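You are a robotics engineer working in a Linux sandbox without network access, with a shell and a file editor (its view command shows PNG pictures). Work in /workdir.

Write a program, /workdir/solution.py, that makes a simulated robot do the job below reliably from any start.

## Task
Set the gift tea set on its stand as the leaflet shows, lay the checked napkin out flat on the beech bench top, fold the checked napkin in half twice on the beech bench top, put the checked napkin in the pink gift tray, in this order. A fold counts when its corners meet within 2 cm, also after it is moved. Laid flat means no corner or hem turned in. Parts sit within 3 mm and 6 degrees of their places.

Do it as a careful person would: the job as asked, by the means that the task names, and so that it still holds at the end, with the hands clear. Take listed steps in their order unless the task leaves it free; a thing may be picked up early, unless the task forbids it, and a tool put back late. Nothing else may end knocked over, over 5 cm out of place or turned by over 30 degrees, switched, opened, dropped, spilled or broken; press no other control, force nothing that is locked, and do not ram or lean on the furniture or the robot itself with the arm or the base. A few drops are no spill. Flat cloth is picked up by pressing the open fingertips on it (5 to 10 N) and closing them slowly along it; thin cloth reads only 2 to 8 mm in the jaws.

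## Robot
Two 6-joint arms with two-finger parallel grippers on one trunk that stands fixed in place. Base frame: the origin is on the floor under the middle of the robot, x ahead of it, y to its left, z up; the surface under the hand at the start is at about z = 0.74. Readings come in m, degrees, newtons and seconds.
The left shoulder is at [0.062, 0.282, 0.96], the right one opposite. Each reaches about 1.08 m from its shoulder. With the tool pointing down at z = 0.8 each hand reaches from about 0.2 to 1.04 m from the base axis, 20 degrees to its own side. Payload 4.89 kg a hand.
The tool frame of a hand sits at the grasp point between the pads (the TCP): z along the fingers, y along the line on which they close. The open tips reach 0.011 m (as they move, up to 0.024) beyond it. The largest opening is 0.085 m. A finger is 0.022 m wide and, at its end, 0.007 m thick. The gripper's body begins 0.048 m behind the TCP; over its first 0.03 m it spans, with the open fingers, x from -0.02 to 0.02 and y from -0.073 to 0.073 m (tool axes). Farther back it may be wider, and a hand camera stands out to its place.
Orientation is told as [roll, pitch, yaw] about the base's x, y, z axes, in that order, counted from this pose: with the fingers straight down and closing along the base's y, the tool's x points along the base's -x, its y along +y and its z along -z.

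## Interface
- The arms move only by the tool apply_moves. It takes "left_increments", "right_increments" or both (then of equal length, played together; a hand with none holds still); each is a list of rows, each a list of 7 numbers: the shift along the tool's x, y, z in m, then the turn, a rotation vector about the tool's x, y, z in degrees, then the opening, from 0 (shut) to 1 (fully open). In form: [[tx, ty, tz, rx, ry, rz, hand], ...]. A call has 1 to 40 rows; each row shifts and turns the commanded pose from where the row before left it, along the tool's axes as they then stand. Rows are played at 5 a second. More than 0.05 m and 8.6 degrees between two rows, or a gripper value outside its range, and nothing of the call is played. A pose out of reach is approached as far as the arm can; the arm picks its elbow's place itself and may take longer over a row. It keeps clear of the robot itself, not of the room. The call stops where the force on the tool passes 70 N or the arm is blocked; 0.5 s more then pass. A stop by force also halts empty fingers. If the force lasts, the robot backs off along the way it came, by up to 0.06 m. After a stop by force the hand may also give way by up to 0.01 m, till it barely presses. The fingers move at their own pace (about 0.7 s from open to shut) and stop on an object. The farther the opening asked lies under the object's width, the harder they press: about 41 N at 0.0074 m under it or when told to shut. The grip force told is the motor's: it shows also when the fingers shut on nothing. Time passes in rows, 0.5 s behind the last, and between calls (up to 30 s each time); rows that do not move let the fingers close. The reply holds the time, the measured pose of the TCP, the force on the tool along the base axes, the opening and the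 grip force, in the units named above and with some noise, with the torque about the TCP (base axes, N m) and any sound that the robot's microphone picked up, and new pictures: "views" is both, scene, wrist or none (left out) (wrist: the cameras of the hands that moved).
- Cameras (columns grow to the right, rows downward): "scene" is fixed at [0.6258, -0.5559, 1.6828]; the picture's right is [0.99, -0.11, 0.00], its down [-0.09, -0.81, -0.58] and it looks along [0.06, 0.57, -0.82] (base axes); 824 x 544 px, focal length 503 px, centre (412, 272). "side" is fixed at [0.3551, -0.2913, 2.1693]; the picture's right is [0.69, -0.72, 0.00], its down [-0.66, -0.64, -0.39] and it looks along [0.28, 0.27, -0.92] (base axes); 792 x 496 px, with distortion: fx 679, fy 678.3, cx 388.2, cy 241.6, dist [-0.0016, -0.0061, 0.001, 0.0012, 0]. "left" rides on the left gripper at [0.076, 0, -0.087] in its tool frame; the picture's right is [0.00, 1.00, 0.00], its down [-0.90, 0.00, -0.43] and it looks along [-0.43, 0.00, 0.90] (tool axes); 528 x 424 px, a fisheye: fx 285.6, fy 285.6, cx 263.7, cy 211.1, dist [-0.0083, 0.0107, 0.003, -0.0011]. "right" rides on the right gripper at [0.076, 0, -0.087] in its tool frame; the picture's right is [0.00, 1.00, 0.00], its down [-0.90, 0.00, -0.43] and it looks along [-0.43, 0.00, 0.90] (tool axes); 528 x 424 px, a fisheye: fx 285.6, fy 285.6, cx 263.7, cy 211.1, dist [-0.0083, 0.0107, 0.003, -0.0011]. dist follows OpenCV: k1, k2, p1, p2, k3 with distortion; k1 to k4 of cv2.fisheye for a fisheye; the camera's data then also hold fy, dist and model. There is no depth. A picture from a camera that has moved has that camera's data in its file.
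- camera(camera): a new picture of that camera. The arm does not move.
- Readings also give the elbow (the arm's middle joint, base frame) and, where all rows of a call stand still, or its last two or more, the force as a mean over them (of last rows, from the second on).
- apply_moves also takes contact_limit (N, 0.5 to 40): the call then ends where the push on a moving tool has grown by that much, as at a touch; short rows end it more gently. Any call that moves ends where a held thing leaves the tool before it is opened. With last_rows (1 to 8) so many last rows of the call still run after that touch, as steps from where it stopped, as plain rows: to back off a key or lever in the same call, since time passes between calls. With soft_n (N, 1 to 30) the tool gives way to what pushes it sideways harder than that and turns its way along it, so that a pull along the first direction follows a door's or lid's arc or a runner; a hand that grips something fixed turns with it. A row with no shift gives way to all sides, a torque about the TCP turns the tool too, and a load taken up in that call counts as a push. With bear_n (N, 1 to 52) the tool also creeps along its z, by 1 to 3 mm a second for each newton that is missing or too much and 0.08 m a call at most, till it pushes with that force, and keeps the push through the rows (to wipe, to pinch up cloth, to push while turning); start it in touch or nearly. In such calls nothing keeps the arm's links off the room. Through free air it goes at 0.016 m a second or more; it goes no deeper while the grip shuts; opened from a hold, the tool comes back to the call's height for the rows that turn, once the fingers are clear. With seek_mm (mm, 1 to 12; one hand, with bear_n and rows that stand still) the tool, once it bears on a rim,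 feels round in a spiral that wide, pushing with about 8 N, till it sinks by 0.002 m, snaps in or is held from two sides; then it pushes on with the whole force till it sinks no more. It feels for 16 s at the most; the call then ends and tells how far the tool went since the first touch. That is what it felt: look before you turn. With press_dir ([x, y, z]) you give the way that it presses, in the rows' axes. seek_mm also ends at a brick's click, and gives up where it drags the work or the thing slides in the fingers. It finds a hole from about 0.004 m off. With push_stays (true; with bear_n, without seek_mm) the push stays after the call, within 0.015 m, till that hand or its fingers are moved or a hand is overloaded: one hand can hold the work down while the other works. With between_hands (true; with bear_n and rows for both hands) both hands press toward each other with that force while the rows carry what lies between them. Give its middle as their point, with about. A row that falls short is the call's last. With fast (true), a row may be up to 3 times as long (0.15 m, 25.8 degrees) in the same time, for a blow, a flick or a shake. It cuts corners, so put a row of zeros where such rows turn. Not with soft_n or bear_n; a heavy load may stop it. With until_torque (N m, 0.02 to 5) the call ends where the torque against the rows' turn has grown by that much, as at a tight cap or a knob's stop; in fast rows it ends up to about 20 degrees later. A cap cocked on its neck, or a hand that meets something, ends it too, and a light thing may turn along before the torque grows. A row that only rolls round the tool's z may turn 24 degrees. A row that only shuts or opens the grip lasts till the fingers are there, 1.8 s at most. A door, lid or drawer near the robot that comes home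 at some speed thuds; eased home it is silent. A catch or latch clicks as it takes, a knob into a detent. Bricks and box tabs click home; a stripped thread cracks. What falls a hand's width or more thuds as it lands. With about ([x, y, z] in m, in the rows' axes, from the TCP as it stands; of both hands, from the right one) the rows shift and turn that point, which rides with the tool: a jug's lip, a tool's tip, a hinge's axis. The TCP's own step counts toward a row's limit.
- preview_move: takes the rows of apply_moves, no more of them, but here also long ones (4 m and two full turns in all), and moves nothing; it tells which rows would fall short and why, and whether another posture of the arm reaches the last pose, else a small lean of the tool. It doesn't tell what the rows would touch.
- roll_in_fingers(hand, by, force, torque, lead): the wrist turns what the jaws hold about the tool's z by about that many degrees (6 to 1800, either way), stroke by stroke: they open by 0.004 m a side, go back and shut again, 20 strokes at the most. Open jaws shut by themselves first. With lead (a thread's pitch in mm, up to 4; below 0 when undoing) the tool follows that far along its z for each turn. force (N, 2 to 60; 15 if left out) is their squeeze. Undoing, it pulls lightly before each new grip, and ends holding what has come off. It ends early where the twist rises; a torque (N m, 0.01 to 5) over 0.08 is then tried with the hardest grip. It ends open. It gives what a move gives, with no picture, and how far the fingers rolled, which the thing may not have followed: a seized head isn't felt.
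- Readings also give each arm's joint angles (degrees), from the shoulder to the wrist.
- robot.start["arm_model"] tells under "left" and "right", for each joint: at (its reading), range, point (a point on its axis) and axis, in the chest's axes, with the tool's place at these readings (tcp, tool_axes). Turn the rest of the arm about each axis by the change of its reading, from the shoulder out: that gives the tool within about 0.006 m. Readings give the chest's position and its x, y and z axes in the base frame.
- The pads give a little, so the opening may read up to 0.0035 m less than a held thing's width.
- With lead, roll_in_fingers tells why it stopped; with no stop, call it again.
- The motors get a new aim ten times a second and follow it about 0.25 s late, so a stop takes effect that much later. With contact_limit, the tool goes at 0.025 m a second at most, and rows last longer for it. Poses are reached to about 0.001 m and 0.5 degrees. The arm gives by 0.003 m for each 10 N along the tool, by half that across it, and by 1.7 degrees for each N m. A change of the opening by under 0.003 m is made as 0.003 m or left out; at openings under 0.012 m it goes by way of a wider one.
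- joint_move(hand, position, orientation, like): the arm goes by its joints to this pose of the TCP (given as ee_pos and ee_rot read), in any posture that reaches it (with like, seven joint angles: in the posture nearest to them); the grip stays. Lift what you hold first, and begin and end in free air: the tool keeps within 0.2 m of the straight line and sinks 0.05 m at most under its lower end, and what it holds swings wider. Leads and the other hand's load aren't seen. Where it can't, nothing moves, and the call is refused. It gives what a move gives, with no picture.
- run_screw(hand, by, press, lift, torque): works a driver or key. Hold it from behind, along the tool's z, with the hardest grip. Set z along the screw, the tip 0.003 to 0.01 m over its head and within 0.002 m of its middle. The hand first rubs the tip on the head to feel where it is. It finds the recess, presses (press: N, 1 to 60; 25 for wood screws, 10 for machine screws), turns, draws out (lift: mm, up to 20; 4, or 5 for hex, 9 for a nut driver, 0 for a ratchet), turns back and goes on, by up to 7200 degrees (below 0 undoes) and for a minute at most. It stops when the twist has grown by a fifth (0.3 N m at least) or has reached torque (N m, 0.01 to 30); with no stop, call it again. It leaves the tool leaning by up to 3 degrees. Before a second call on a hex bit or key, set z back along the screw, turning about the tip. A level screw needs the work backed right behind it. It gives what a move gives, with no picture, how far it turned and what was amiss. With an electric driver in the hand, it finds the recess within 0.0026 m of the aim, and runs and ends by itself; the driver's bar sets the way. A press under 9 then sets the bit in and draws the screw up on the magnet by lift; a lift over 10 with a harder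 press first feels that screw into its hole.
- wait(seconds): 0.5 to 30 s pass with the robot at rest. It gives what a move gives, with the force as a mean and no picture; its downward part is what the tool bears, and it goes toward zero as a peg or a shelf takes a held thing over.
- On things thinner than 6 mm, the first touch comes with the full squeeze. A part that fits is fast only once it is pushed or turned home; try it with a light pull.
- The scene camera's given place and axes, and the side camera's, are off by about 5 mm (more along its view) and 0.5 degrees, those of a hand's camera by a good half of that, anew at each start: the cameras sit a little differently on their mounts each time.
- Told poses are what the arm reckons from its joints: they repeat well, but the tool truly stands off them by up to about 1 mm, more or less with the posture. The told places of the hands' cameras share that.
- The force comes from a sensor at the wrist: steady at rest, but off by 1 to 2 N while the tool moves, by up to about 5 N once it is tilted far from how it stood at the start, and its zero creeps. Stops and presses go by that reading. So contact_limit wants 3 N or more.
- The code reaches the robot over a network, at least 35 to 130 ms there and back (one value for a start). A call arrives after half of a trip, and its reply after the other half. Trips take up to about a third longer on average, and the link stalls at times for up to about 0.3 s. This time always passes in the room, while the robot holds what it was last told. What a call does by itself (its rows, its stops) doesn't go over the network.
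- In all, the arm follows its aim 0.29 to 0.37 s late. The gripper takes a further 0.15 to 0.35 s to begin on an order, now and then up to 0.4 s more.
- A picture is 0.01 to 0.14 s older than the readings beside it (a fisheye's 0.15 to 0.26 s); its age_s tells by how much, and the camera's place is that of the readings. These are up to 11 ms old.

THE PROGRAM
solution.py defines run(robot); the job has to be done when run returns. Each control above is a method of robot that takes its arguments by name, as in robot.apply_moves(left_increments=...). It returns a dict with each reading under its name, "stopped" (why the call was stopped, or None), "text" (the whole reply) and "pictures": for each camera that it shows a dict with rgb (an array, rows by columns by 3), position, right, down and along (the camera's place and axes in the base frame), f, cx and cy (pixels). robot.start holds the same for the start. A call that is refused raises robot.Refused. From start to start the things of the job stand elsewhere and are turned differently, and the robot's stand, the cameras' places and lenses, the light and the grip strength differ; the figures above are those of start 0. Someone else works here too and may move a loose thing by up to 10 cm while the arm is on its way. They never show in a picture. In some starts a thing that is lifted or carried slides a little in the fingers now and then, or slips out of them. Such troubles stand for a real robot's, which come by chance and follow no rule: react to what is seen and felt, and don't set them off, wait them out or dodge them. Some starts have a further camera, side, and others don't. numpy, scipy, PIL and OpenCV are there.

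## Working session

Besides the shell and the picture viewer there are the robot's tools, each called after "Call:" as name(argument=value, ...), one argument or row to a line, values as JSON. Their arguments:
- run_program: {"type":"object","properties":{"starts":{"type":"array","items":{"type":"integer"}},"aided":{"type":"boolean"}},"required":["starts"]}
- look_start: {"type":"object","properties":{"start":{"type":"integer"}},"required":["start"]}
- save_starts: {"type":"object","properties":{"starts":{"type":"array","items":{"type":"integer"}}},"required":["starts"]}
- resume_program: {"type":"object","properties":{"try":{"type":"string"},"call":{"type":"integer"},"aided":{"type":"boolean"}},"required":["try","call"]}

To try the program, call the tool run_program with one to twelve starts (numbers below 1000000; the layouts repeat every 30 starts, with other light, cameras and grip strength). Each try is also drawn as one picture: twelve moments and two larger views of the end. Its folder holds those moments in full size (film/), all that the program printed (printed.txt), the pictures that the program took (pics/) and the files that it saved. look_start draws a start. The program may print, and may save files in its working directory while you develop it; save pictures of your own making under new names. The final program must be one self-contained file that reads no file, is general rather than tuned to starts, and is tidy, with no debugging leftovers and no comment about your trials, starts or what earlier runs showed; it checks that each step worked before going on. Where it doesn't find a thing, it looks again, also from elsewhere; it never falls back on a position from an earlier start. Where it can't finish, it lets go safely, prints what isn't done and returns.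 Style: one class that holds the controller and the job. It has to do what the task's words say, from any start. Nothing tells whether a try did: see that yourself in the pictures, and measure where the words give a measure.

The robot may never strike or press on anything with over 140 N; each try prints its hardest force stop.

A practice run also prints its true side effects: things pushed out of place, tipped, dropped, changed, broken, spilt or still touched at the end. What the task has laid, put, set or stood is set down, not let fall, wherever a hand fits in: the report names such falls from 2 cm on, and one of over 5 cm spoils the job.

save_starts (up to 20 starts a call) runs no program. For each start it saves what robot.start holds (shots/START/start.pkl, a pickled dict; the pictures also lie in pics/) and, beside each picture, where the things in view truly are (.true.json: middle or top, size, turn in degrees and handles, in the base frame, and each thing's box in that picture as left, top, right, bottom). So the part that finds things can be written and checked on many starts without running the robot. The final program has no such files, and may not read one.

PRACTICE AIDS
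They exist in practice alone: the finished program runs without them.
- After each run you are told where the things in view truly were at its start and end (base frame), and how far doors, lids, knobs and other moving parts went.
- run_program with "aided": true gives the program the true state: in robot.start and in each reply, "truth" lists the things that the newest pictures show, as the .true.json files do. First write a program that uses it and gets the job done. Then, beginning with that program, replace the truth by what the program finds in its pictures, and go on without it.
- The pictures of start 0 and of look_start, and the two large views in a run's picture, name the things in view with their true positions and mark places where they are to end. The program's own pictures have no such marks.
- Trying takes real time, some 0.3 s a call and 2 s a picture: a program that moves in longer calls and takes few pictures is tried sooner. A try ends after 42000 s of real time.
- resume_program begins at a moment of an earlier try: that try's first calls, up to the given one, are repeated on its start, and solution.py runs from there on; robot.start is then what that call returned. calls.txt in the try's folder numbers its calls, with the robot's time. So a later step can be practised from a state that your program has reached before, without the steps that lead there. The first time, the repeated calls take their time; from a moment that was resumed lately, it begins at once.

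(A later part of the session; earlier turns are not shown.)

```bash
cd /workdir && cat src/h_job* && cat src/a_head* && cat dev/ed.py && ls dev | head -100
```

```text
    # ------------------------------------------------------------------ the job

    def pack_napkin(self):
        """Folds the napkin and puts it into the tray. A step that fails is repeated once; then all is begun anew."""
        steps, done, failures = (self.make_room, self.fold_first, self.fold_second, self.put_in_tray), 0, []
        while done < len(steps):
            try:
                steps[done]()
                done += 1
            except (Trouble, ValueError) as trouble:
                self.log('TROUBLE step',done,repr(trouble))
                if len(failures) == 14 or self.reading["time_s"] > TIME_LIMIT:
                    raise
                self.put_down()
                failures.append(done)
                self.leniency = 0.0005 * len(failures)
                done = 0 if failures[-2:] == [done, done] else done

    def return_tray(self):
        """Slides the tray back to where it stood, if it was moved."""
        if self.tray_home:
            self.park("left")
            self.slide_tray(self.tray_home, np.zeros((0, 3)), (90, 0, 180, 270))

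    def succeeds(self, step, otherwise):
        """Does a step. If it fails, lets go of what the hands hold and prints what is not done."""
        try:
            step()
            return True
        except Exception as trouble:
            self.log(__import__('traceback').format_exc())
            print(f"Not done: {otherwise} ({trouble}).")
            if self.reading["left_gripper_force"] > 8 and self.opening["left"] > 0.1:
                self.let_go_part()
            self.put_down()
        return False

    def run(self):
        """Does the steps of the job in their order, then looks whether all of it still holds."""
        if self.succeeds(self.begin_tea, "the tea set is not on its stand, and the napkin is not folded"):
            self.tag='cloth'
            packed = self.succeeds(self.pack_napkin, "the napkin is not folded and in the tray")
            self.succeeds(self.return_tray, "the tray is not back in its place")
            if packed:
                self.succeeds(self.check_tray, "the napkin no longer lies folded in the tray")
            self.nap('end'); self.tag=''
            self.heap = self.heap[:0]
            self.succeeds(self.set_tea, "the tea set is no longer in place on its stand")
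        self.succeeds(lambda: self.park(*SIDE), "the hands are not clear of the bench")
"""Sets the gift tea set on its stand, then lays out, folds and trays the checked napkin."""
import contextlib
import functools
import itertools

import cv2
import numpy as np
from scipy.ndimage import gaussian_filter1d, map_coordinates
from scipy.optimize import least_squares, minimize
from scipy.spatial.transform import Rotation

UP = np.array([0.0, 0.0, 1.0])
SIDE = {"left": 1, "right": -1}
OTHER = {"left": "right", "right": "left"}

# The robot: lengths in m, openings as fractions of the widest one.
JAWS = 0.085
TIP = 0.024
CAMERA = np.array([0.076, 0.0, -0.087])
JOINT_LOW = np.array([-165, -42, 16, -60, 22, -170])
JOINT_HIGH = np.array([165, 105, 154, 265, 158, 170])
LINK_RADII = np.array([0.06, 0.06, 0.05, 0.05, 0.05, 0.045, 0.035, 0.035, 0.02])
PAD_EDGES = np.array([[[12.4, 42.6, -21.3], [12.4, 42.6, 1.7]], [[8.9, 43.1, 10.7], [8.9, 47.6, 10.7]],
                      [[-4.6, 42.6, 10.7], [6.4, 42.6, 10.7]]]) / 1000

# The things of the job: half length, half width and height.
BENCH, BENCH_SIDES = 0.74, (0.78, 1.25)
STAND = (0.1, 0.058, 0.014)
BOARD = (0.115, 0.07, 0.013)
TRAY = (0.11, 0.11, 0.022)
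LEAFLET = (0.21, 0.097, 0.265)
NAPKIN = 0.297
SEATS = np.array([[0.0, 0.0245], [-0.072, -0.0315], [-0.024, -0.0315], [0.024, -0.0315], [0.072, -0.0315]])
SEAT_RADII = np.array([0.0194, 0.0157, 0.0157, 0.0157, 0.0157])

# The length of cloth that a pinch gathers, and how much of it unrolls beyond the fingers when they let go.
GATHER = 0.036
UNROLL = {"left": 0.0185, "right": 0.023}

# Sideways shifts for looking again, and the seconds after which to give up.
SHIFTS = (0.0, 0.07, -0.07)
TIME_LIMIT = 2200


def unit(v):
    v = np.asarray(v, float)
    return v / (np.linalg.norm(v) + 1e-12)


def level(v, z=0.0):
    """The point over or under v at the height z."""
    return np.array([v[0], v[1], z], float)


def heading(degrees):
    return np.array([np.cos(np.radians(degrees)), np.sin(np.radians(degrees)), 0.0])


def bearing_of(v):
    return np.degrees(np.arctan2(v[1], v[0]))


def angle(a, b):
    return np.degrees(np.arccos(np.clip(unit(a) @ unit(b), -1, 1)))


def turn(axis, degrees):
    return Rotation.from_rotvec(unit(axis) * np.radians(degrees)).as_matrix()


def swing(a, b):
    """The shortest turn that takes the direction a to b, as a rotation vector."""
    return unit(np.cross(a, b)) * np.radians(angle(a, b))


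def tool(camera_side, toward=UP, lean=0.0):
    """Axes of a tool that points down, its body then leaned toward a level direction."""
    x = unit(level(camera_side))
    axes = np.column_stack([x, np.cross(-UP, x), -UP])
    return turn(np.cross(UP, toward), lean) @ axes if lean else axes


def project(picture, points):
    """Pixels at which a hand camera shows the points."""
    q = (points - picture["position"]) @ picture["axes"]
    r = np.hypot(q[..., 0], q[..., 1]) + 1e-12
    t = np.arctan2(r, q[..., 2])
    k, t2 = picture["dist"], t * t
    scale = t * (1 + t2 * (k[0] + t2 * (k[1] + t2 * (k[2] + t2 * k[3])))) / r
    return q[..., :2] * scale[..., None] * picture["focal"] + picture["centre"]


def tones(image, blur=0.7):
    """Blueness, greenness and brightness of an image in which the beech is grey."""
    red, green, blue = np.log(cv2.GaussianBlur(image, (0, 0), blur) + 4).transpose(2, 0, 1)
    return blue - red, green - red - 0.45 * (blue - red), green


def grown(mask, cells):
    """The mask grown, or below zero shrunk, by so many cells."""
    size = 2 * int(round(abs(cells))) + 1
    disc = cv2.getStructuringElement(cv2.MORPH_ELLIPSE, (size, size))
    return (cv2.dilate if cells > 0 else cv2.erode)(mask.astype(np.uint8), disc) > 0


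def blobs(mask, least):
    """The connected parts of a mask that have at least so many cells, largest first."""
    _, labels, stats, _ = cv2.connectedComponentsWithStats(mask.astype(np.uint8))
    areas = stats[1:, cv2.CC_STAT_AREA]
    return [labels == i + 1 for i in np.argsort(-areas) if areas[i] >= least]


def rectangle(points):
    """Middle, yaw and side lengths of the least rectangle round these points of the bench."""
    middle, sides, yaw = cv2.minAreaRect((points[:, :2] * 1000).astype(np.float32))
    return level(middle) / 1000 + BENCH * UP, yaw, np.array(sides) / 1000


def box_gap(points, place, size):
    """Distance of the points from a box that stands on the bench at place (middle, yaw); below zero inside."""
    local = (points - place[0]) @ turn(UP, place[1])
    out = np.abs(local - [0, 0, size[2] - 1]) - [size[0], size[1], 1]
    return np.linalg.norm(np.maximum(out, 0), axis=-1) + np.minimum(out.max(-1), 0)


def arm(hand, p, axes):
    """Joint angles and link segments of the arm that holds its tool there; None out of reach."""
    side, z = SIDE[hand], axes[:, 2]
    base, wrist = np.array([0.06, 0.42 * side, 0.96]), p - 0.242 * z
    w = wrist - base
    radius = np.hypot(w[0], w[1])
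    if radius < 0.15:
        return None
    pan = np.arctan2(w[1], w[0]) + side * np.arcsin(0.134 / radius)
    out = np.array([np.cos(pan), np.sin(pan), 0.0])
    inward = side * np.array([out[1], -out[0], 0.0])
    bend = unit(np.cross(inward, z)) * side
    u, v = w @ out - 0.1 * bend @ out, w[2] - 0.1 * bend[2]
    cosine = (u * u + v * v - 0.425 ** 2 - 0.392 ** 2) / (2 * 0.425 * 0.392)
    if abs(cosine) > 0.99:
        return None
    elbow = np.arccos(cosine)
    shoulder = np.arctan2(u, v) - np.arctan2(0.392 * np.sin(elbow), 0.425 + 0.392 * cosine)
    joints = np.degrees([-side * pan, shoulder, elbow, shoulder + elbow + np.arctan2(bend[2], bend @ out),
                         np.arccos(z @ inward), side * np.arctan2(-axes[:, 1] @ bend, -axes[:, 0] @ bend)])
    joints[3] = (joints[3] + 76) % 360 - 76
    knee, cuff = base + 0.425 * (np.sin(shoulder) * out + np.cos(shoulder) * UP), base + u * out + v * UP
    links = [(base + 0.138 * inward, knee + 0.138 * inward), (knee + 0.16 * inward, knee), (knee, cuff),
             (cuff, cuff + 0.134 * inward), (wrist - 0.1 * bend, wrist), (wrist, p - 0.1 * z),
             (p + axes @ CAMERA, p + axes @ [-0.04, 0, -0.1]),
             (p + axes @ [0, -0.04, -0.05], p + axes @ [0, 0.04, -0.05]), (p - 0.05 * z, p)]
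    return joints, np.array(links)


def link_points(links):
    steps = np.linspace(0, 1, 7)[None, :, None]
    return (links[:, :1] + (links[:, 1:] - links[:, :1]) * steps).reshape(-1, 3), np.repeat(LINK_RADII, 7)


def arm_gap(links, others):
    (a, ra), (b, rb) = link_points(links), link_points(others)
    return (np.linalg.norm(a[:, None] - b, axis=-1) - ra[:, None] - rb).min()


def reach(hand, p, axes):
    """Like arm, but None also where a joint is near its end or the gripper near the arm's own links."""
    found = arm(hand, p, axes)
    if not found or (found[0] < JOINT_LOW).any() or (found[0] > JOINT_HIGH).any():
        return None
    elbow, bend, wrist, roll = found[0][2:]
    most = min(np.interp(bend, (-15, 0, 15, 30, 215, 260), (95, 109, 133, 158, 158, 138)), 144 if 18 < roll % 180 < 105 else 158)
    return found if wrist < most and bend > np.interp(elbow, (112, 120, 130, 150), (-60, 5, 62, 102)) else None


def tip_reach(opening):
    return np.interp(opening, [0, 0.15, 0.3, 0.45, 0.6, 0.8, 1], [23.9, 24.4, 23.7, 22.8, 20.7, 16.7, 10.9]) / 1000


def gripper_sections(opening):
    """Cross-sections of one finger and its links: inner y, outer y, half width in x, z (tool axes)."""
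    a, z = opening * JAWS / 2, tip_reach(opening)
    return np.array([[a, a + 0.008, 0.011, z], [a, a + 0.009, 0.011, z - 0.02], [a, a + 0.014, 0.011, z - 0.037],
                     [a, a + 0.031, 0.0135, z - 0.045], [a * 0.7, a + 0.033, 0.0195, z - 0.056],
                     [0, 0.06 + 0.013 * opening, 0.02, -0.062], [0, 0.05, 0.038, -0.08], [0, 0.045, 0.045, -0.2]])


def gripper_points(opening, spacing=0.006):
    """Points on the gripper and on its camera, in tool axes."""
    sections, points = gripper_sections(opening), []
    for a, b in zip(sections, sections[1:]):
        for t in np.linspace(0, 1, min(5, 2 + int((a[3] - b[3]) / spacing)))[:-1]:
            inner, outer, half, z = a + t * (b - a)
            points += [(x * half, s * y, z) for x in (-1, 0, 1) for y in np.linspace(inner, outer, 3) for s in (-1, 1)]
    box = CAMERA + np.array(list(itertools.product((-0.015, 0.02), (-0.022, 0, 0.022), (-0.03, 0.01))))
    return np.vstack([points, box])


def gripper_gap(balls, p, axes, opening):
    """Least distance of the balls (x, y, z, radius) from the gripper, for each of its poses."""
    q = (balls[:, :3] - p[:, None]) @ axes
    *sizes, heights = gripper_sections(opening)[::-1].T
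    inner, outer, half = (np.interp(q[..., 2], heights, size) for size in sizes)
    x, y = np.abs(q[..., 0]), np.abs(q[..., 1])
    out = np.stack([x - half, np.maximum(inner - y, y - outer), q[..., 2] - heights[-1]], -1)
    gap = np.linalg.norm(np.maximum(out, 0), axis=-1) + np.minimum(out.max(-1), 0)
    return (np.minimum(gap, np.linalg.norm(q - CAMERA, axis=-1) - 0.035) - balls[:, 3]).min(-1, initial=1.0)


def joined(frame, pose):
    """A pose (or many) that is given within a frame, in the frame's surroundings."""
    return frame[0] + pose[0] @ frame[1].T, frame[1] @ pose[1]


def within(frame, pose):
    return (pose[0] - frame[0]) @ frame[1], frame[1].T @ pose[1]


def between(hand, start, goal, fractions):
    """Poses on the way from start to goal; the tool rolls the way its last joint can go."""
    (p, axes), p1 = start, goal[0]
    tilt, roll = turns(hand, start, goal)
    return [(p + f * (p1 - p), Rotation.from_rotvec(tilt * f).as_matrix() @ axes @ turn(UP, roll * f))
            for f in fractions]


def turns(hand, start, goal):
    tilt = swing(start[1][:, 2], goal[1][:, 2])
    rest = (Rotation.from_rotvec(tilt).as_matrix() @ start[1]).T @ goal[1]
    roll = np.degrees(np.arctan2(rest[1, 0], rest[0, 0]))
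    a, b = arm(hand, *start), arm(hand, *goal)
    if a and b:
        roll += 360 * np.round((SIDE[hand] * (a[0][5] - b[0][5]) - roll) / 360)
    return tilt, roll


def sub(f,a,b,n=1):
    f='/workdir/src/'+f; s=open(f).read(); assert s.count(a)==n,(f,a,s.count(a)); open(f,'w').write(s.replace(a,b))
A,M,B,C,D,E,F,G,H='a_head.py a_model.py b_motion.py c_scene.py d_tea.py e_tray.py f_cloth.py g_fold.py h_job.py'.split()
L30.pkl
base.py
base2.py
cam.py
e1.py
e10.py
e11.py
e2.py
e3.py
e4.py
e5.py
e6.py
e7.py
e8.py
e9.py
ed.py
f_cloth_arcfold.txt
f_cloth_ridge.txt
final_101.py
final_102.py
fk.py
flap.pkl
g_fold_ridge.txt
g_fold_strip.txt
g_fold_wipe.txt
hump.pkl
intray.pkl
kin.py
ll.py
log.py
m1.py
m10.py
m11.py
m12.py
m13.py
m14.py
m15.py
m16.py
m17.py
m18.py
m2.py
m3.py
m4.py
m5.py
m6.py
m7.py
m8.py
m9.py
moments.txt
nl.sh
off.py
rl.sh
rm.py
rm.sh
sim.py
state.py
strip.py
t_100.py
t_70.py
t_79.py
t_97.py
t_after.py
t_aim.py
t_bias.py
t_c.py
t_cal.py
t_camoff.py
t_close.py
t_col.py
t_cor.py
t_cor2.py
t_corner.py
t_cs.py
t_dry.py
t_edge.py
t_edge10.py
t_edge11.py
t_edge2.py
t_edge3.py
t_edge9.py
t_ex.py
t_f1.py
t_f2.py
t_f65.py
t_fetch.py
t_fing.py
t_first.py
t_fit0.py
t_fit1.py
t_flap.py
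t_flap2.py
t_flow.py
t_fold.py
t_fold2.py
t_fold3.py
t_fold4.py
t_folded.py
t_h3.py
t_home.py
t_hump.py
```

```bash
cd /workdir && cat src/f_cloth.py | head -260
```

```text
    # ------------------------------------------------------------------ seeing the napkin

    def outline(self, pictures, middle, half, cell):
        """The napkin round middle as seen from above: its border in steps of 1 mm, anticlockwise; or None."""
        image, seen, places = self.plan_view(pictures, middle - half, middle + half, cell, BENCH + 0.002)
        on_bench = (places[..., 0] > self.front) & (places[..., 1] > self.right_edge)
        mask = self.cloth_mask(image, seen & on_bench, cell)
        if not mask.any():
            return None
        cells = cv2.findContours(mask.astype(np.uint8), cv2.RETR_EXTERNAL, cv2.CHAIN_APPROX_NONE)[0][0][:, 0, ::-1]
        border = gaussian_filter1d(places[cells[:, 0], cells[:, 1]], 0.0012 / cell, axis=0, mode="wrap")
        border = border if np.cross(border, np.roll(border, -1, 0))[:, 2].sum() > 0 else border[::-1]
        way = np.r_[0, np.cumsum(np.linalg.norm(np.diff(border, axis=0), axis=1))]
        border = np.column_stack([np.interp(np.arange(0, way[-1], 0.001), way, column) for column in border.T])
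        seen[[0, -1]] = seen[:, [0, -1]] = False
        (xx, xy), (_, yy) = (np.gradient(slope) for slope in np.gradient(tones(image, 0.002 / cell)[0]))
        weave = (xx - yy + 2j * xy) ** 2 / (np.hypot(xx - yy, 2 * xy) + 1e-9)
        inner = grown(mask, -0.005 / cell)
        return {"border": border, "area": mask.sum() * cell ** 2, "middle": level(places[mask].mean(0), BENCH),
                "cut": places[mask & grown(~seen & on_bench, 3)], "inner": places[inner], "weave": weave[inner],
                "hidden": places[~seen | ~on_bench][::3]}

    def see_napkin(self, hands=("right", "left"), distance=0.44, whole=True):
        """The napkin's outline, from further viewpoints until all of it is in the pictures."""
        pictures, target, view = [], self.napkin, None
        for attempt in range(4):
            if target is not None:
                picture = self.look(hands, target, distance if attempt == 0 else 0.34, tilts=(5, 18, 30, 42))
                pictures += [picture] if picture else []
                view = self.outline(pictures, self.napkin, 0.36, 0.00125)
            if view is None and whole:
                pictures = self.overview(0.04 * attempt)
                view = self.outline(pictures, np.array([0.65, 0.0, BENCH]), 0.6, 0.002)
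            if view is not None:
                self.napkin = view["middle"]
                if len(view["cut"]) < 10 or not whole:
                    break
                target = level(view["cut"][len(view["cut"]) // 2] + self.napkin, 2 * BENCH) / 2
        if view is None:
            raise Trouble("the napkin was not found")
        return view

    @staticmethod
    def line_through(points):
        middle = points.mean(0)
        direction = np.linalg.svd(points - middle, full_matrices=False)[2][0]
        return middle, direction * np.sign(direction @ (points[-1] - points[0]))

    @staticmethod
    def crossing(a, b):
        return a[0] + a[1] * np.cross(b[0] - a[0], b[1])[2] / np.cross(a[1], b[1])[2]

    @staticmethod
    def along_checks(view, point, direction):
        """1 if the checks round the point run along the direction, -1 if they run slantwise to it."""
        weave = view["weave"][np.linalg.norm(view["inner"] - point, axis=1) < 0.02]
        return (weave.sum() * (direction[0] - 1j * direction[1]) ** 4).real / (np.abs(weave).sum() + 1e-9)

    def corners(self, view):
        """Corners of the napkin that lie free: right angles of the border whose legs follow the checks."""
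        border, found = view["border"], []
        for near, far in ((5, 26), (15, 42)):
            legs = [np.roll(border, -s * far, 0) - np.roll(border, -s * near, 0) for s in (1, -1)]
            opening = np.degrees(np.arctan2(np.cross(*legs)[:, 2], (legs[0] * legs[1]).sum(1)))
            crooked = 2 * (far - near) - 1000 * sum(np.linalg.norm(leg, axis=1) for leg in legs)
            chord = np.linalg.norm(np.roll(border, near, 0) - np.roll(border, -near, 0), axis=1)
            cost = np.abs(opening - 90) / 20 + crooked / 1.5
            candidates = np.flatnonzero(cost < 1.3)
            for i in candidates[np.argsort(cost[candidates] + 0.3 * chord[candidates] / (0.001 * near))]:
                lines = [self.line_through(border[(i + s * np.arange(near, far)) % len(border)]) for s in (1, -1)]
                point, inward = self.crossing(*lines), unit(lines[0][1] + lines[1][1])
                if any(np.linalg.norm(point - corner["point"]) < 0.025 for corner in found):
                    continue
                aligned = -self.along_checks(view, point + 0.027 * inward, inward)
                around = border[(i + np.arange(-20, 21)) % len(border)]
                tip = around[(around @ inward).argmin()]
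                hidden = len(view["hidden"]) and np.linalg.norm(view["hidden"] - tip, axis=1).min() < 0.012
                if aligned > 0.25 and not hidden:
                    found.append({"point": point, "tip": tip, "inward": inward, "hems": [line[1] for line in lines], "index": i,
                                  "quality": aligned - 0.3 * cost[i] - 20 * np.linalg.norm(point - tip)})
        return sorted(found, key=lambda corner: -corner["quality"])

    def quadrangle(self, view):
        """The four-sided figure that the border follows: its corners, how much each lacks, and the deepest bay."""
        border = view["border"]
        middle, yaw, sides = rectangle(border)
        lines, stretches = [], []
        for k in range(4):
            out, along = heading(yaw + 90 * k), heading(yaw + 90 * k + 90)
            depth, offset = sides[k % 2] / 2 - (border - middle) @ out, (border - middle) @ along
            stretch = (np.abs(offset) < max(0.03, sides[1 - k % 2] / 2 - 0.035)) & (depth < min(sides) / 2)
            if stretch.sum() < 40 or min(sides) < 0.07:
                return None
            points = border[stretch][np.argsort(offset[stretch])]
            keep = np.ones(len(points), bool)
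            for _ in range(3):
                line = self.line_through(points[keep])
                inside = (points - line[0]) @ np.cross(UP, line[1])
                keep = inside <= max(0.002, np.median(inside))
            lines.append(line)
            stretches.append(np.column_stack([points, inside]))
        points = np.array([self.crossing(a, b) for a, b in zip(lines, lines[1:] + lines[:1])])
        lack, stretches = np.linalg.norm(border - points[:, None], axis=-1).min(1), np.vstack(stretches)
        apart = (np.linalg.norm(stretches[:, None, :3] - points, axis=-1) > 0.015 + 1.6 * lack).all(1)
        return {"points": points, "lack": lack, "bay": np.full(4, stretches[apart, 3].max(initial=0.0)),
                "sides": np.linalg.norm(np.roll(points, -1, 0) - points, axis=1)}

    def see_closely(self, points, targets):
        """The figure with about these corners, in their order, from close looks straight down at the targets."""
        pictures = [self.look(SIDE, target, 0.22, tilts=(0, 12, 25)) for target in targets]
        view = self.outline([picture for picture in pictures if picture], points.mean(0), 0.25, 0.0008)
        shape = view and len(view["cut"]) < 10 and self.quadrangle(view) or self.quadrangle(self.see_napkin())
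        first = shape and np.linalg.norm(shape["points"] - points[0], axis=1).argmin()
        return shape and {key: np.roll(shape[key], -first, 0) for key in shape}

    def spots(self, view):
        """Where the napkin can be pinched: its corners, then other points at which the border sticks out."""
        border, spots = view["border"], self.corners(view)
        ahead, behind = np.roll(border, -18, 0) - border, np.roll(border, 18, 0) - border
        sharpness = np.cross(ahead, behind)[:, 2] / 0.018 ** 2
        for i in np.argsort(-sharpness):
            if sharpness[i] > -0.1 and all(np.linalg.norm(border[i] - spot["tip"]) > 0.04 for spot in spots):
                spots.append({"point": border[i], "tip": border[i], "inward": unit(np.cross(UP, ahead[i] - behind[i])),
                              "hems": [unit(ahead[i]), unit(behind[i])], "index": i, "quality": 0.3 * sharpness[i] - 1})
        return spots

    def hem_pairs(self, view, spots):
        """Pairs of spots, anticlockwise, with the border's length between them; those most likely joined by a hem first."""
        border, pairs = view["border"], []
        hemlike = [self.along_checks(view, point, unit(ahead - behind))
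                   for point, ahead, behind in zip(border[::10], np.roll(border, -6, 0)[::10], np.roll(border, 6, 0)[::10])]
        for a, b in itertools.permutations(spots, 2):
            steps = (b["index"] - a["index"]) % len(border)
            if 0.15 < np.linalg.norm(a["point"] - b["point"]) < 0.315 and steps < 400:
                passed = sum(25 < (spot["index"] - a["index"]) % len(border) < steps - 25 for spot in spots if spot["quality"] > -0.4)
                rank = a["quality"] + b["quality"] - 0.009 * max(0, abs(steps - 290) - 10) - 0.3 * passed
                rank += 0.7 * np.take(hemlike, a["index"] // 10 + np.arange(2, steps // 10 - 1), mode="wrap").mean()
                pairs.append((rank, a, b, steps / 1000))
        return sorted(pairs, key=lambda pair: -pair[0])

    # ------------------------------------------------------------------ handling the napkin

    def pinch_poses(self, spot, axes):
        """Poses above the spot, with the fingers down astride the napkin's border, and with them shut."""
        half = GATHER / 2 + 0.003
        down = self.touching(level(spot["tip"] + (GATHER - half) * spot["inward"], BENCH + 0.004), axes, 2 * half / JAWS)
        return (down[0] + 0.08 * UP, axes), down, (down[0] + (half - 0.006) * spot["inward"], axes)

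    def pinch_ways(self, hand, spot, leans=(0, 20, -20)):
        """Tool axes with which that hand can pinch there; to peel off a top layer, the outer finger stands lower."""
        sides = [s * np.cross(UP, spot["inward"]) for s in (1, -1)]
        ways = [turn(sides[1], 10 * self.peeling) @ tool(side, side, lean) for lean in leans for side in sides]
        return [axes for axes in ways if all(reach(hand, *pose) for pose in self.pinch_poses(spot, axes))
                and self.clear({hand: self.pinch_poses(spot, axes)[1]}, 0.5)]

    def tip_offset(self, hand, spot, radius):
        """How far the napkin's tip lies from the spot, as that hand's camera sees it; None if not within the radius."""
        view = self.outline([self.shoot(hand)], spot["tip"], 0.07, 0.0007)
        offsets = view["border"] - spot["tip"] if view else np.ones((1, 3))
        offsets = offsets[np.linalg.norm(offsets, axis=1) < radius + 0.003]
        if len(offsets) < 10:
            return None
        offset = offsets[np.argmin(offsets @ spot["inward"] + 0.4 * np.abs(offsets @ np.cross(UP, spot["inward"])))]
        self.log('offset',hand,offset,spot['tip'])
        return level(offset) if np.linalg.norm(offset) < radius else None

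    def pinch(self, grips, exact=False):
        """Pinches the napkin (hand -> spot, axes); the inner finger stays where it is set down.

        Unless the spots are exact, they are corrected by a look from close by."""
        self.travel({hand: self.pinch_poses(*grip)[0] for hand, grip in grips.items()}, 0.5, BENCH + 0.08)
        poses = {}
        for hand, (spot, axes) in grips.items():
            offset = self.tip_offset(hand, spot, 0.022)
            if offset is None:
                raise Trouble("the napkin is not where it was seen")
            poses[hand] = self.pinch_poses({**spot, "tip": spot["tip"] + offset * (not exact)}, axes)
        self.move({hand: [self.to(opening=(GATHER + 0.006) / JAWS), self.to(down[0] + 0.02 * UP), self.to(*down, rows=2)]
                   for hand, (_, down, _) in poses.items()}, 0.03)
        self.gather({hand: shut[0] - down[0] for hand, (_, down, shut) in poses.items()}, 7)

    def gather(self, shifts, force):
        """Presses the open fingertips on the cloth, shuts them slowly as the hands shift, and lifts a little."""
        self.move({hand: [self.to(rows=4), self.to(self.pose(hand)[0] + shift, opening=0.12, rows=4), self.to(opening=0)]
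                   for hand, shift in shifts.items()}, bear_n=force)
        self.move({hand: [self.to(self.pose(hand)[0] + 0.015 * UP, rows=2)] for hand in shifts})
        self.log('pinched',{h:self.width(h) for h in shifts})
        if not all(self.holding(hand) for hand in shifts):
            raise Trouble("a pinch came up empty")

    def fetch(self, view):
        """Pinches the napkin well inside its border, wherever it lies, and brings it to the free strip of the bench."""
        points = view["inner"][::40]
        room = np.minimum(np.linalg.norm(points[:, None] - view["border"][::4], axis=-1).min(1),
                          np.abs(box_gap(points - UP / 2, self.tray, TRAY)))
        self.park(*SIDE)
        roomiest = points[np.argsort(0.1 * points[:, 0] - room)[:60:10]]
        for point, hand, lean, bearing in itertools.product(roomiest, ("right", "left"), (0, 20, 35), (180, 0)):
            above, down = (self.touching(level(point, BENCH + z), tool(heading(bearing), heading(180), lean), 0.5) for z in (0.05, 0.0))
            if self.carriable([{hand: above}, {hand: down}]) and self.clear({hand: down}, 0.5, tray=False) and self.route({hand: above}):
                self.log('fetch',point,lean,hand,bearing)
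                self.travel({hand: above}, 0.5)
                self.go(hand, self.to(*down), step=0.004, contact_limit=3)
                self.gather({hand: np.zeros(3)}, 5)
                self.go(hand, self.to(level(self.pose(hand)[0] - [0.1, 0, 0], BENCH + 0.2)), step=0.03)
                return self.put_down()
        raise Trouble("the napkin is out of reach")

    def follow(self, stations, step=0.03):
        self.move({hand: [self.to(*station[hand]) for station in stations] for hand in stations[0]}, step)

    @staticmethod
    def release(station, back=0.045):
        """Stations by which leaning hands lift the upper finger off the cloth and draw the lower one out from under it."""
        return [{hand: (p + 0.015 * np.sign(axes[2, 1]) * axes[:, 1] - out * unit(level(axes[:, 2])) + up * UP, axes)
                 for hand, (p, axes) in station.items()} for out, up in ((0, 0), (back, 0.003), (back, 0.045))]

    def let_go(self, station, retreat, back=0.045):
        """Opens the hands that stand at the station, and withdraws them to the retreat."""
        opened, out, raised = self.release(station, back)
        self.move({hand: [self.to(level(station[hand][0], opened[hand][0][2]), opening=0.1), self.to(*opened[hand], 0.35, 2),
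                          self.to(rows=3), self.to(*out[hand], rows=4), self.to(*raised[hand], rows=2), self.to(*retreat[hand])]
                   for hand in station})

    def put_down(self):
        """Brings whatever cloth the hands still hold back onto the bench and lets go of it there."""
        holders = [hand for hand in SIDE if self.holding(hand)]
        with contextlib.suppress(Trouble):
            if holders and max(self.pose(hand)[0][2] for hand in holders) > BENCH + 0.07:
                if len(holders) == 1:
                    self.go(OTHER[holders[0]], self.to(opening=0.4), self.to(rows=3))
                    self.park(OTHER[holders[0]])
                self.napkin = np.array([self.front + 0.2, self.lane, BENCH])
                places = {hand: self.napkin + [0.1, 0.1 * SIDE[hand] * (len(holders) - 1), 0.035] for hand in holders}
                self.move({hand: [self.to(level(places[hand], BENCH + 0.22), tool(self.pose(hand)[1][:, 0])),
                                  self.to(places[hand])] for hand in holders}, 0.03)
        for hand in SIDE:
            with contextlib.suppress(Trouble):
                if self.opening[hand] < 0.3 or self.pose(hand)[0][2] < BENCH + 0.06:
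                    with contextlib.suppress(Trouble):
                        self.go(hand, self.to(self.pose(hand)[0] + 0.01 * UP))
                    self.go(hand, self.to(opening=max(0.4, self.opening[hand])), self.to(rows=3))
                    self.go(hand, self.to(self.pose(hand)[0] + 0.05 * UP, rows=3))

    def spread_stations(self, sides, gap, style):
        """Stations of both hands as they hang the napkin before the bench's edge and draw it onto the top."""
        hang_bearing, hang_lean, diagonal, lean, beyond = style

        def station(x, z, share):
            poses = {}
            for hand, side in sides.items():
                s, roll = SIDE[hand], diagonal * share
                axes = tool(side * heading(s * (90 + roll)), heading(s * (hang_bearing + share * (diagonal - hang_bearing))),
                            hang_lean + share * (lean - hang_lean))
                poses[hand] = self.touching(np.array([self.front + x + share * beyond, self.lane + s * gap / 2, BENCH + z]), axes)
            return poses

        return [station(*step) for step in ((0.12, 0.31, 0), (-0.05, 0.31, 0), (-0.05, 0.2, 0), (0.03, 0.17, 0), (0.14, 0.1, 0.3),
                                            (0.24, 0.035, 0.75), (0.305, 0.008, 1), (0.325, 0.005, 1))]
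```

```bash
cd /workdir && sed -n 260,480p src/f_cloth.py; ls -t dev | head -12; ls -dt tries/* 2>/dev/null | head -30; ls
```

```text
                                            (0.24, 0.035, 0.75), (0.305, 0.008, 1), (0.325, 0.005, 1))]

    def plan_spread(self, grips, hems):
        """How to spread the napkin from these pinches, with the hems that lead from each to the other; or None."""
        sides = {hand: -np.sign(grips[hand][1][:, 0] @ hems[hand]) for hand in SIDE}
        poses = {hand: self.pinch_poses(*grip)[2] for hand, grip in grips.items()}
        tips = {hand: p + TIP * axes[:, 2] for hand, (p, axes) in poses.items()}
        across, middle = level(tips["left"] - tips["right"]), (tips["left"] + tips["right"]) / 2
        gap = min(np.linalg.norm(across), 0.22)
        middle = np.array([np.clip(middle[0], self.front + 0.12, self.front + 0.3), self.lane - 0.02, BENCH + 0.22])
        rise = [{hand: (p + 0.04 * UP, axes) for hand, (p, axes) in poses.items()}, {}]
        for hand, side in sides.items():
            out = SIDE[hand] * unit(across)
            rise[1][hand] = self.touching(middle + out * gap / 2, tool(side * out, out, 20))
        if not self.free(poses) or not self.carriable(rise):
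            return None
        ends, hangs = ((45, 45), (30, 42), (45, 32), (15, 35), (60, 35)), ((90, 30), (45, 35), (10, 30))
        for end, beyond, hang in itertools.product(ends, (self.beyond, 0), hangs):
            stations = self.spread_stations(sides, 0.25, (*hang, *end, beyond))
            way = rise[1:] + stations + self.release(stations[-1]) + stations[4:5]
            if all(map(self.clear, way[-5:-1])) and self.carriable(way) and self.rehearse(rise[:1] + way):
                return sides, rise, (*hang, *end, beyond), gap
        return None

    def spread(self, sides, rise, style, gap):
        """With the napkin in both hands: pulls it straight between them and lays it out."""
        self.follow(rise + self.spread_stations(sides, gap, style)[:1], 0.04)
        pulls = []
        for gap in (gap, *np.arange(gap + 0.01, 0.272, 0.008)):
            self.follow(self.spread_stations(sides, gap, style)[:1])
            self.move({hand: [self.to(rows=4)] for hand in SIDE})
            pulls.append((self.force("right") - self.force("left"))[1] / 2)
            if pulls[-1] - np.median(pulls) > 1.0:
                break
        self.log('gap',gap,np.array(pulls),style,sides)
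        stations = self.spread_stations(sides, gap - 0.004, style)
        self.follow(stations[1:3], 0.035)
        self.follow(stations[3:], 0.025)
        self.let_go(stations[-1], stations[4])
        self.napkin = np.array([self.front + 0.2, self.lane, BENCH])

    def spread_by_pair(self, pairs, crosswise):
        """Spreads the napkin from the ends of a hem that lies straight. False if there is none in reach.

        A hem that lies across the bench is preferred if crosswise, else one that runs away from the robot."""
        choices = []
        for rank, a, b, length in pairs:
            if np.linalg.norm(a["point"] - b["point"]) > max(0.88 * length, 0.22) and rank > pairs[0][0] - 0.9:
                for ends in (((a, 0), (b, 1)), ((b, 1), (a, 0))):
                    across = unit(ends[0][0]["point"] - ends[1][0]["point"])[1]
                    bonus = 0.15 * (ends[0][0] is a) + (0.2 if crosswise else -0.8) * abs(across) + 0.1 * across
                    choices += [(rank + bonus, dict(zip(SIDE, ends)))] * int(across > -0.4)
        for rank, ends in sorted(choices, key=lambda choice: -choice[0])[:10]:
            for both in itertools.product(*(self.pinch_ways(hand, ends[hand][0]) for hand in SIDE)):
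                grips = {hand: (ends[hand][0], axes) for hand, axes in zip(SIDE, both)}
                plan = self.plan_spread(grips, {hand: spot["hems"][leg] for hand, (spot, leg) in ends.items()})
                if plan:
                    self.log('pair',rank,[(c['tip'],round(c['quality'],2)) for c,_ in ends.values()])
                    self.pinch(grips)
                    self.spread(*plan)
                    return True
        return False

    def draw_out(self, leads, view):
        """The right hand draws the napkin along the bench by one of these corners (spot, hem) and keeps hold of it."""
        self.park("left")
        for (spot, hem), x, bearing in itertools.product(leads, (0.17, 0.24), (90, 60, 120)):
            goal = np.array([self.front + x, max(self.lane - 0.15, self.right_edge + 0.12), BENCH])
            twist = Rotation.from_rotvec(swing(hem, heading(bearing))).as_matrix()
            moved = {**spot, "tip": goal, "inward": twist @ spot["inward"]}
            taut = np.linalg.norm(view["border"] - goal, axis=1).max() > 0.31
            path = [(0.12, 0.06)] if taut else [(0.27, 0.25), (0.27, 0.38), (0.2, 0.24), (0.09, 0.09)]
            for axes in self.pinch_ways("right", spot):
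                above, _, shut = self.pinch_poses(spot, axes)
                end = tool(twist @ axes[:, 0])
                stations = [(shut[0] + 0.05 * UP, axes), *(self.touching(goal + [0, y, z], end) for y, z in path),
                            (self.pinch_poses(moved, end)[2][0] + 0.012 * UP, end)]
                stations = [{"right": pose} for pose in stations]
                if self.carriable(stations) and self.route({"right": above}, BENCH + 0.08):
                    self.log('draw',spot['tip'],spot['quality'],taut,bearing)
                    self.pinch({"right": (spot, axes)})
                    self.follow(stations, 0.03)
                    self.napkin = goal + [0, 0.17, 0]
                    return (moved, end), twist @ hem
        raise Trouble("the napkin is out of reach")

    def spread_by_second(self, grip, hem):
        """With one corner in the right hand: the left takes the corner that trails behind it, and both spread the napkin."""
        held, choices = grip[0]["tip"] + GATHER * grip[0]["inward"], []
        for spot in self.spots(self.see_napkin(["left"], 0.38, whole=False)):
            chord = level(held - spot["point"])
            leg = min(spot["hems"], key=lambda leg: angle(leg, chord))
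            if 0.17 < np.linalg.norm(chord) < 0.31:
                choices.append((spot["quality"] - 10 * abs(np.linalg.norm(chord) - 0.27) - angle(leg, chord) / 60, spot, leg))
        for _, spot, leg in sorted(choices, key=lambda choice: -choice[0])[:4]:
            for axes in self.pinch_ways("left", spot):
                plan = self.plan_spread({"left": (spot, axes), "right": grip}, {"left": leg, "right": hem})
                if plan and self.route({"left": self.pinch_poses(spot, axes)[0]}, BENCH + 0.08):
                    self.log('second',_,spot['tip'],spot['quality'])
                    self.pinch({"left": (spot, axes)})
                    self.spread(*plan)
                    return
        raise Trouble("no second corner is in reach")

    def press_corner(self, spot, inset, span, pull, stroke=0.0, layers=1):
        """Strokes outward to a corner with the fingers that far open, till the outer one is inset from it, and presses there.

        The inner finger then holds the cloth while the outer one pulls the corner outward, or below zero pushes it in."""
        corner, inward, opening, ways = spot["tip"], spot["inward"], span / JAWS, []
        for hand, side, lean in itertools.product(SIDE, (1, -1), (0, 20, -20)):
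            axes = tool(side * np.cross(UP, inward), np.cross(UP, inward), lean)
            poses = [self.touching(level(corner + (inset + span / 2 + d) * inward, BENCH + z), axes, opening) for d, z in
                     ((stroke, 0.04), (stroke, 0.0015 + 0.0035 * layers), (0, 0.0035 + 0.0015 * layers), (-pull / 2, 0))]
            if all(reach(hand, *pose) for pose in poses) and self.clear({hand: poses[2 + (pull > 0)]}, opening + max(pull, 0) / JAWS):
                ways.append((self.effort(hand, poses[0]) + 5 * abs(lean), hand, poses))
        if not ways:
            raise Trouble("a corner of the napkin is out of reach")
        _, hand, poses = min(ways, key=lambda way: way[0])
        self.travel({hand: poses[0]}, opening, BENCH + 0.05)
        self.go(hand, self.to(*poses[1], rows=3), self.to(*poses[2]), step=0.008)
        pulled = self.to(self.pose(hand)[0] - pull / 2 * inward, opening=opening + pull / JAWS, rows=2 + int(pull / 0.012))
        self.go(hand, self.to(rows=5), pulled, self.to(rows=3), bear_n=7.5)
        self.go(hand, self.to(self.pose(hand)[0] + 0.04 * UP, rows=4))

    def uncurl(self, shape, i, layers=1):
        """Strokes a corner out that curls up, and bends its crease back with half a pinch."""
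        self.log('uncurl',i,shape['lack'][i])
        stroke = 0.02 + 2 * np.clip(shape["lack"][i], 0.016 * (layers - 1), 0.04)
        self.press_corner(self.corner_of(shape["points"], i), 0.01, 0.034, -0.011, stroke, layers)

    def stretch(self, shape, i):
        """Pulls the hump out of a corner, if a hand has room there."""
        self.log('stretch',i,shape['lack'][i])
        lack = float(shape["lack"][i])
        with contextlib.suppress(Trouble):
            self.press_corner(self.corner_of(shape["points"], i), lack + 0.007, 0.046, min(lack + 0.002, 0.03))

    @staticmethod
    def corner_of(points, i):
        return {"tip": points[i], "inward": unit(unit(points[i - 1] - points[i]) + unit(points[(i + 1) % 4] - points[i]))}

    def flatten(self, shape, slack):
        """Smooths the corners of the spread napkin. Returns them once none is turned in; None if one stays so."""
        curled, humped = shape["lack"] > 0.009, np.zeros(4, bool)
        for attempt in range(5):
            for i in sorted(np.flatnonzero(curled | humped), key=lambda i: curled[i] + shape["lack"][i]):
                (self.uncurl if curled[i] else self.stretch)(shape, i)
            before, shape = shape["lack"], self.see_closely(shape["points"], shape["points"])
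            if not self.spread_out(shape, slack + 0.003):
                break
            self.log('close',shape['points'],shape['lack'],shape['sides']); self.nap('close')
            if shape["lack"].max() < min(0.008 + 0.002 * attempt, 0.013) + slack / 2:
                return shape["points"]
            curled, humped = humped & (shape["lack"] > np.maximum(before - 0.002, 0.009)), shape["lack"] > 0.0065
            if (shape["lack"][curled] > 0.017).any():
                break
        return None

    @staticmethod
    def spread_out(shape, slack):
        """Whether this figure is that of the whole napkin, give or take its corners."""
        return (shape and shape["bay"].max() < 0.008 + slack and np.abs(shape["sides"] - NAPKIN).max() < 0.011 + slack
                and shape["lack"].max() < 0.042)

    def open_up(self, view, stalled):
        """Spreads the napkin once, from the likeliest ends of a hem; the longer it has stayed the same, the more freely."""
        spots, crumpled = self.spots(view), view["area"] < 0.06
        self.peeling = crumpled and stalled % 2 == 1
        pairs = self.hem_pairs(view, spots)
        likely = [pair for pair in pairs if not crumpled or pair[0] > 0.1 + 0.5 * stalled]
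        if not self.spread_by_pair(likely, crumpled or stalled % 2 == 0):
            leads = [min((a, a["hems"][0]), (b, b["hems"][1]), key=lambda lead: lead[0]["tip"][1])
                     for rank, a, b, _ in pairs[:3] if rank > -0.3]
            leads += [(spot, hem) for spot in spots for hem in spot["hems"]]
            self.spread_by_second(*self.draw_out(leads[stalled % 4:], view))

    def lay_out(self):
        """Gets the napkin to lie flat, and returns its four corners."""
        stalled, troubles, area = 0, 0, 0.0
        for attempt in range(40):
            if troubles > 8 or self.reading["time_s"] > TIME_LIMIT:
                break
            try:
                view, slack, self.peeling = self.see_napkin(), min(0.0006 * attempt, 0.008), False
                shape = self.quadrangle(view)
                self.log('area',round(view['area']/0.09,3),shape and (shape['lack'],round(shape['bay'][0],4),shape['sides']))
                if self.spread_out(shape, slack):
                    points = self.flatten(shape, slack)
                    if points is not None:
                        return points
                    view = self.see_napkin()
                if troubles % 4 == 3 or box_gap(view["middle"], self.tray, TRAY) < 0.02:
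                    self.fetch(view)
                    area = 0.0
                else:
                    stalled, area = stalled + 1 if abs(view["area"] - area) < 0.12 * area else 0, view["area"]
                    self.open_up(view, stalled)
                troubles = 0
            except (Trouble, ValueError) as trouble:
                self.log('TROUBLE',repr(trouble))
                troubles += 1
                self.put_down()
        raise TimeoutError("the napkin could not be laid flat")

    def make_room(self):
        """Chooses the strip of bench for the napkin, farther back on a near bench, and slides the empty tray out of it."""
        ends = [place[0][1] - np.abs(turn(UP, place[1])[1, :2]) @ size[:2] for place, size in ((self.stand, STAND), (self.board, BOARD))]
        self.lane, self.beyond = min(ends[0] - 0.235, ends[1] - 0.22, 0.0), np.clip(0.435 - self.front, 0, 0.05)
        self.park("left")
        view, corner = self.see_napkin(), np.array([self.front + self.beyond + 0.565, self.right_edge + 0.135, BENCH])
        if box_gap(view["middle"], self.tray, TRAY) < 0:
            self.slide_tray((corner - [0.2, 0, 0], 0.0), np.zeros((0, 3)))
            self.fetch(self.see_napkin())
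            view = self.see_napkin()
        border = view["border"][::10]
        self.slide_tray((corner, 0.0), border[box_gap(border, self.tray, TRAY) > 0])
final_102.py
t_aim.py
final_101.py
m12.py
t_pin.py
m18.py
t_raw.py
m17.py
t_h3.py
moments.txt
t_hump2.py
hump.pkl
__pycache__
dev
final.py
lg.sh
mk.sh
mk15.sh
mont.py
pics
runs
shots
solution.py
src
src_061
src_067
src_068
src_073
src_074
src_075
src_077
src_084
src_100
src_101
src_102
start0
truth.py
v
```

```bash
cd /workdir && cat dev/t_aim.py; ls runs | tail -30; ls runs/$(ls runs | tail -1) ; cat dev/m12.py | head -40
```

```text
exec(open('dev/t_way.py').read().split('def true_leaf')[0])
def f(n):
    j=layout(n); F,R=j.front,j.right_edge; j.make_room(); j.reading['time_s']=j.robot.r['time_s']=0; S={'c':np.array([F+0.2+j.beyond,j.lane,BENCH+0.002]),'h':np.array([0.1485,0.1485])}
    def view(*a,**k):
        c,h=S['c'],S['h']; P=[c+[u*h[0],v*h[1],0] for u,v in ((-1,-1),(1,-1),(1,1),(-1,1))]
        for p in P: p[1]=max(p[1],R)
        b=np.vstack([np.linspace(a,e,int(1000*np.linalg.norm(a-e)),endpoint=False) for a,e in zip(P,P[1:]+P[:1])]); j.napkin=level(b.mean(0),BENCH)
        return {'border':b,'area':4*h[0]*h[1],'middle':j.napkin,'cut':[]}
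    j.see_napkin=view; j.outline=view; j.nap=lambda *a:0; j.shoot=lambda h:1
    let_go,shove,carry=j.let_go,j.shove,j.carry_from_edge
    def lg(*a):
        let_go(*a)
        if S['h'][0]>0.1: S['h'][0]/=2; S['c'][0]-=S['h'][0]
    def sh(p,d,g,gd): shove(p,d,g,gd); S['c'][:2]+=(g-p)[:2]
    def ca(*a):
        carry(*a)
        if S['h'][1]>0.1: S['h'][1]/=2; S['c'][1]+=S['h'][1]
        else: S['c'][:2]=j.tray[0][:2]
    j.let_go,j.shove,j.carry_from_edge=lg,sh,ca
    aim=j.aim_fold; out=[]
    def af(t,st):
        to=j.tip_offset
        for r,l in (((0.010,0.002),(-0.012,0.003)),((-0.006,0.001),(0.006,0.002)),((-0.002,-0.008),(-0.003,-0.002)),((0.003,0.002),(-0.001,0))):
            j.tip_offset=lambda h,*a:level(r if h=='right' else l); res=aim(t,st); out.append(j.L[-1][1])
        j.tip_offset=to; return res
    j.aim_fold=af
    ok=j.succeeds(j.fold_first,'x'); return '%d %s %s'%(n,ok,out)
    return '%d %s %s'%(n,ok,[a[1:] if a[0][0]!='T' else a for a in j.L if a[0][0]=='T' or a[0] in('turning','plan')])
if __name__=='__main__':
  with Pool(2) as pool:
    R=list(pool.imap(f,range(30))); import collections; print([r for r in R if r.count('(1, 1)')<4]); print(collections.Counter(r.split(' ',1)[1][:200] for r in R)); print([r[:1500] for r in R if 'TROUBLE' in r][:3])
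100_start164
100_start166
100_start167
100_start169
100_start170
100_start177
101_start180
101_start181
101_start182
101_start183
101_start184
101_start185
101_start186
101_start187
101_start188
101_start189
101_start190
101_start191
102_start192
102_start193
102_start194
102_start195
102_start196
102_start197
102_start198
102_start199
102_start200
102_start201
102_start202
102_start203
calls.txt
film
film.png
pics
printed.txt
solution.py
def main(j):
    j.survey(); j.tag='cloth'
    j.succeeds(j.pack_napkin,'napkin'); j.succeeds(j.return_tray,'tray'); j.nap('end'); j.park(*SIDE)
TIME_LIMIT=1200
```

```bash
cd /workdir && for d in runs/102_*; do echo "== $d"; grep -n -E "flat |offset|aimed|folded|TROUBLE|uncurl|stretch" $d/printed.txt | tail -22 | cut -c1-170 | head -16; done | head -220; cat runs/102_start194/printed.txt | tail -60 | cut -c1-220
```

```text
== runs/102_start192
1:Not done: the napkin is not folded and in the tray (the napkin could not be laid flat).
== runs/102_start193
== runs/102_start194
== runs/102_start195
== runs/102_start196
== runs/102_start197
== runs/102_start198
== runs/102_start199
1:Not done: the napkin is not folded and in the tray (the napkin could not be laid flat).
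== runs/102_start200
== runs/102_start201
== runs/102_start202
== runs/102_start203
```

```bash
cd /workdir && ls -t /tmp/*.py /tmp/*.pkl v/* 2>/dev/null | head -12; for d in runs/102_* runs/101_*; do echo -n "$d $(tail -1 $d/calls.txt | cut -c1-60) pics $(ls $d/pics/*.png | wc -l)"; echo; done; ls runs/102_start193/pics | tail -12; sed -n 1,60p src/c_scene.py; tail -5 runs/102_start193/calls.txt | cut -c1-300
```

```text
v/a.png
/tmp/r4.py
v/b.png
/tmp/r3.py
/tmp/e.py
/tmp/R.pkl
/tmp/r2.py
/tmp/101_start191.pkl
/tmp/101_start190.pkl
/tmp/101_start189.pkl
/tmp/101_start188.pkl
/tmp/101_start187.pkl
runs/102_start192 1656 2347.3 s apply_moves pics 225
runs/102_start193 959 1349.4 s apply_moves pics 141
runs/102_start194 914 1356.3 s apply_moves pics 150
runs/102_start195 810 1116.5 s apply_moves pics 135
runs/102_start196 1328 1859.2 s apply_moves pics 212
runs/102_start197 867 1235.1 s apply_moves pics 136
runs/102_start198 723 1024.0 s apply_moves pics 126
runs/102_start199 1750 2314.0 s apply_moves pics 239
runs/102_start200 768 1091.2 s apply_moves pics 131
runs/102_start201 632 933.3 s apply_moves pics 112
runs/102_start202 677 954.9 s apply_moves pics 116
runs/102_start203 1091 1562.0 s apply_moves pics 149
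runs/101_start180 731 1054.2 s apply_moves pics 129
runs/101_start181 743 1106.2 s apply_moves pics 132
runs/101_start182 3833 5092.5 s apply_moves pics 508
runs/101_start183 717 1032.6 s apply_moves pics 122
runs/101_start184 859 1196.2 s apply_moves pics 145
runs/101_start185 1215 1782.5 s apply_moves pics 184
runs/101_start186 940 1340.3 s apply_moves pics 142
runs/101_start187 740 1077.7 s apply_moves pics 125
runs/101_start188 813 1128.2 s apply_moves pics 135
runs/101_start189 1228 1732.3 s apply_moves pics 178
runs/101_start190 719 999.7 s apply_moves pics 122
runs/101_start191 731 1014.2 s apply_moves pics 118
960_right.json
960_right.png
963_right.json
963_right.png
977_right.json
977_right.png
980_right.json
980_right.png
983_right.json
983_right.png
998_right.json
998_right.png

    # ------------------------------------------------------------------ the bench and what is on it

    def overview(self, shift=0.0):
        """Four pictures that cover the near part of the bench."""
        pictures = []
        for x, tilt in ((0.43, 0), (0.76, 20)):
            targets = {"left": np.array([x, 0.33 + shift, BENCH]), "right": np.array([x, -0.22 + shift, BENCH])}
            self.travel({hand: self.viewpoint(targets[hand], 0.42, 180, tilt) for hand in SIDE}, 1.0)
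            pictures += [self.shoot(hand) for hand in SIDE]
        return pictures

    def balance_colours(self, pictures):
        """Scales each camera's colours so that the beech comes out grey."""
        for hand in SIDE:
            own = [picture for picture in pictures if picture["hand"] == hand]
            image, seen, _ = self.plan_view(own, (0.46, 0.2 * SIDE[hand] - 0.15), (0.85, 0.2 * SIDE[hand] + 0.4), 0.005)
            ratios = np.log((image[seen] + 1) / (image[seen][:, 1:2] + 1))
            warm = ratios[:, 2] < np.median(ratios[:, 2]) + 0.1
            gains = np.exp(-np.median(ratios[warm], 0)).astype(np.float32)
            self.balance[hand] = self.balance[hand] * gains
            for picture in own:
                picture["rgb"] = picture["rgb"] * gains

    def survey(self):
        for shift in SHIFTS:
            pictures = self.overview(shift)
            self.balance_colours(pictures)
            for hand in SIDE:
                self.calibrate([picture for picture in pictures if picture["hand"] == hand])
            if self.read_bench(pictures):
                return pictures
        raise Trouble("the bench, the stand or the tray was not found")

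    def read_bench(self, pictures):
        cell = 0.003
        image, seen, places = self.plan_view(pictures, (0.2, -0.7), (1.1, 0.8), cell)
        blue, green, _ = tones(image)
        xs, ys = places[:, 0, 0], places[0, :, 1]
        self.front = self.bench_edge(xs, np.where(seen, blue, 0.5)[:, (ys > -0.3) & (ys < 0.55)])
        self.right_edge = self.bench_edge(ys, np.where(seen, blue, 0.5)[(xs > self.front) & (xs < self.front + 0.6)].T)
        on_bench = seen & (places[..., 0] > self.front) & (places[..., 1] > self.right_edge)
        cloth = self.cloth_mask(image, on_bench, cell)
        self.napkin = places[cloth].mean(0) if cloth.any() else None
        self.heap = np.insert(places[::4, ::4][cloth[::4, ::4]] + 0.005 * UP, 3, 0.012, axis=1)
        paper = on_bench & ~grown(cloth, 3) & (blue > 0.3) & (green > -0.12) & (places[..., 0] > self.front + 0.36)
        paper &= (places[..., 1] > self.right_edge + 0.2) & (places[..., 1] < self.right_edge + 1.1)
        for blob in blobs(grown(grown(paper, -2), 2), 0.01 / cell ** 2)[:1]:
            self.leaflet = self.foot_line(places[blob], places[~seen])
        self.tray = self.find_tray(pictures)
        self.stand = self.find_stand(pictures)
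        self.board = self.find_board(pictures) if self.stand else None
        return None not in (self.tray, self.stand, self.board)

    @staticmethod
    def bench_edge(positions, blue):
        """The position in its first half at which a blueness map drops most steeply from the floor's tone to the beech's."""
        profile = np.percentile(blue, 20, axis=1)
        drop = np.minimum(profile[:-6] - profile[6:], 0.5) * np.interp(profile[6:], (0.25, 0.45), (1, 0))
        return positions[3 + gaussian_filter1d(drop, 1.5)[:len(profile) // 2].argmax()] + 0.009
955 1336.7 s preview_move
956 1340.4 s apply_moves
957 1340.4 s camera
958 1347.1 s preview_move
959 1349.4 s apply_moves
```

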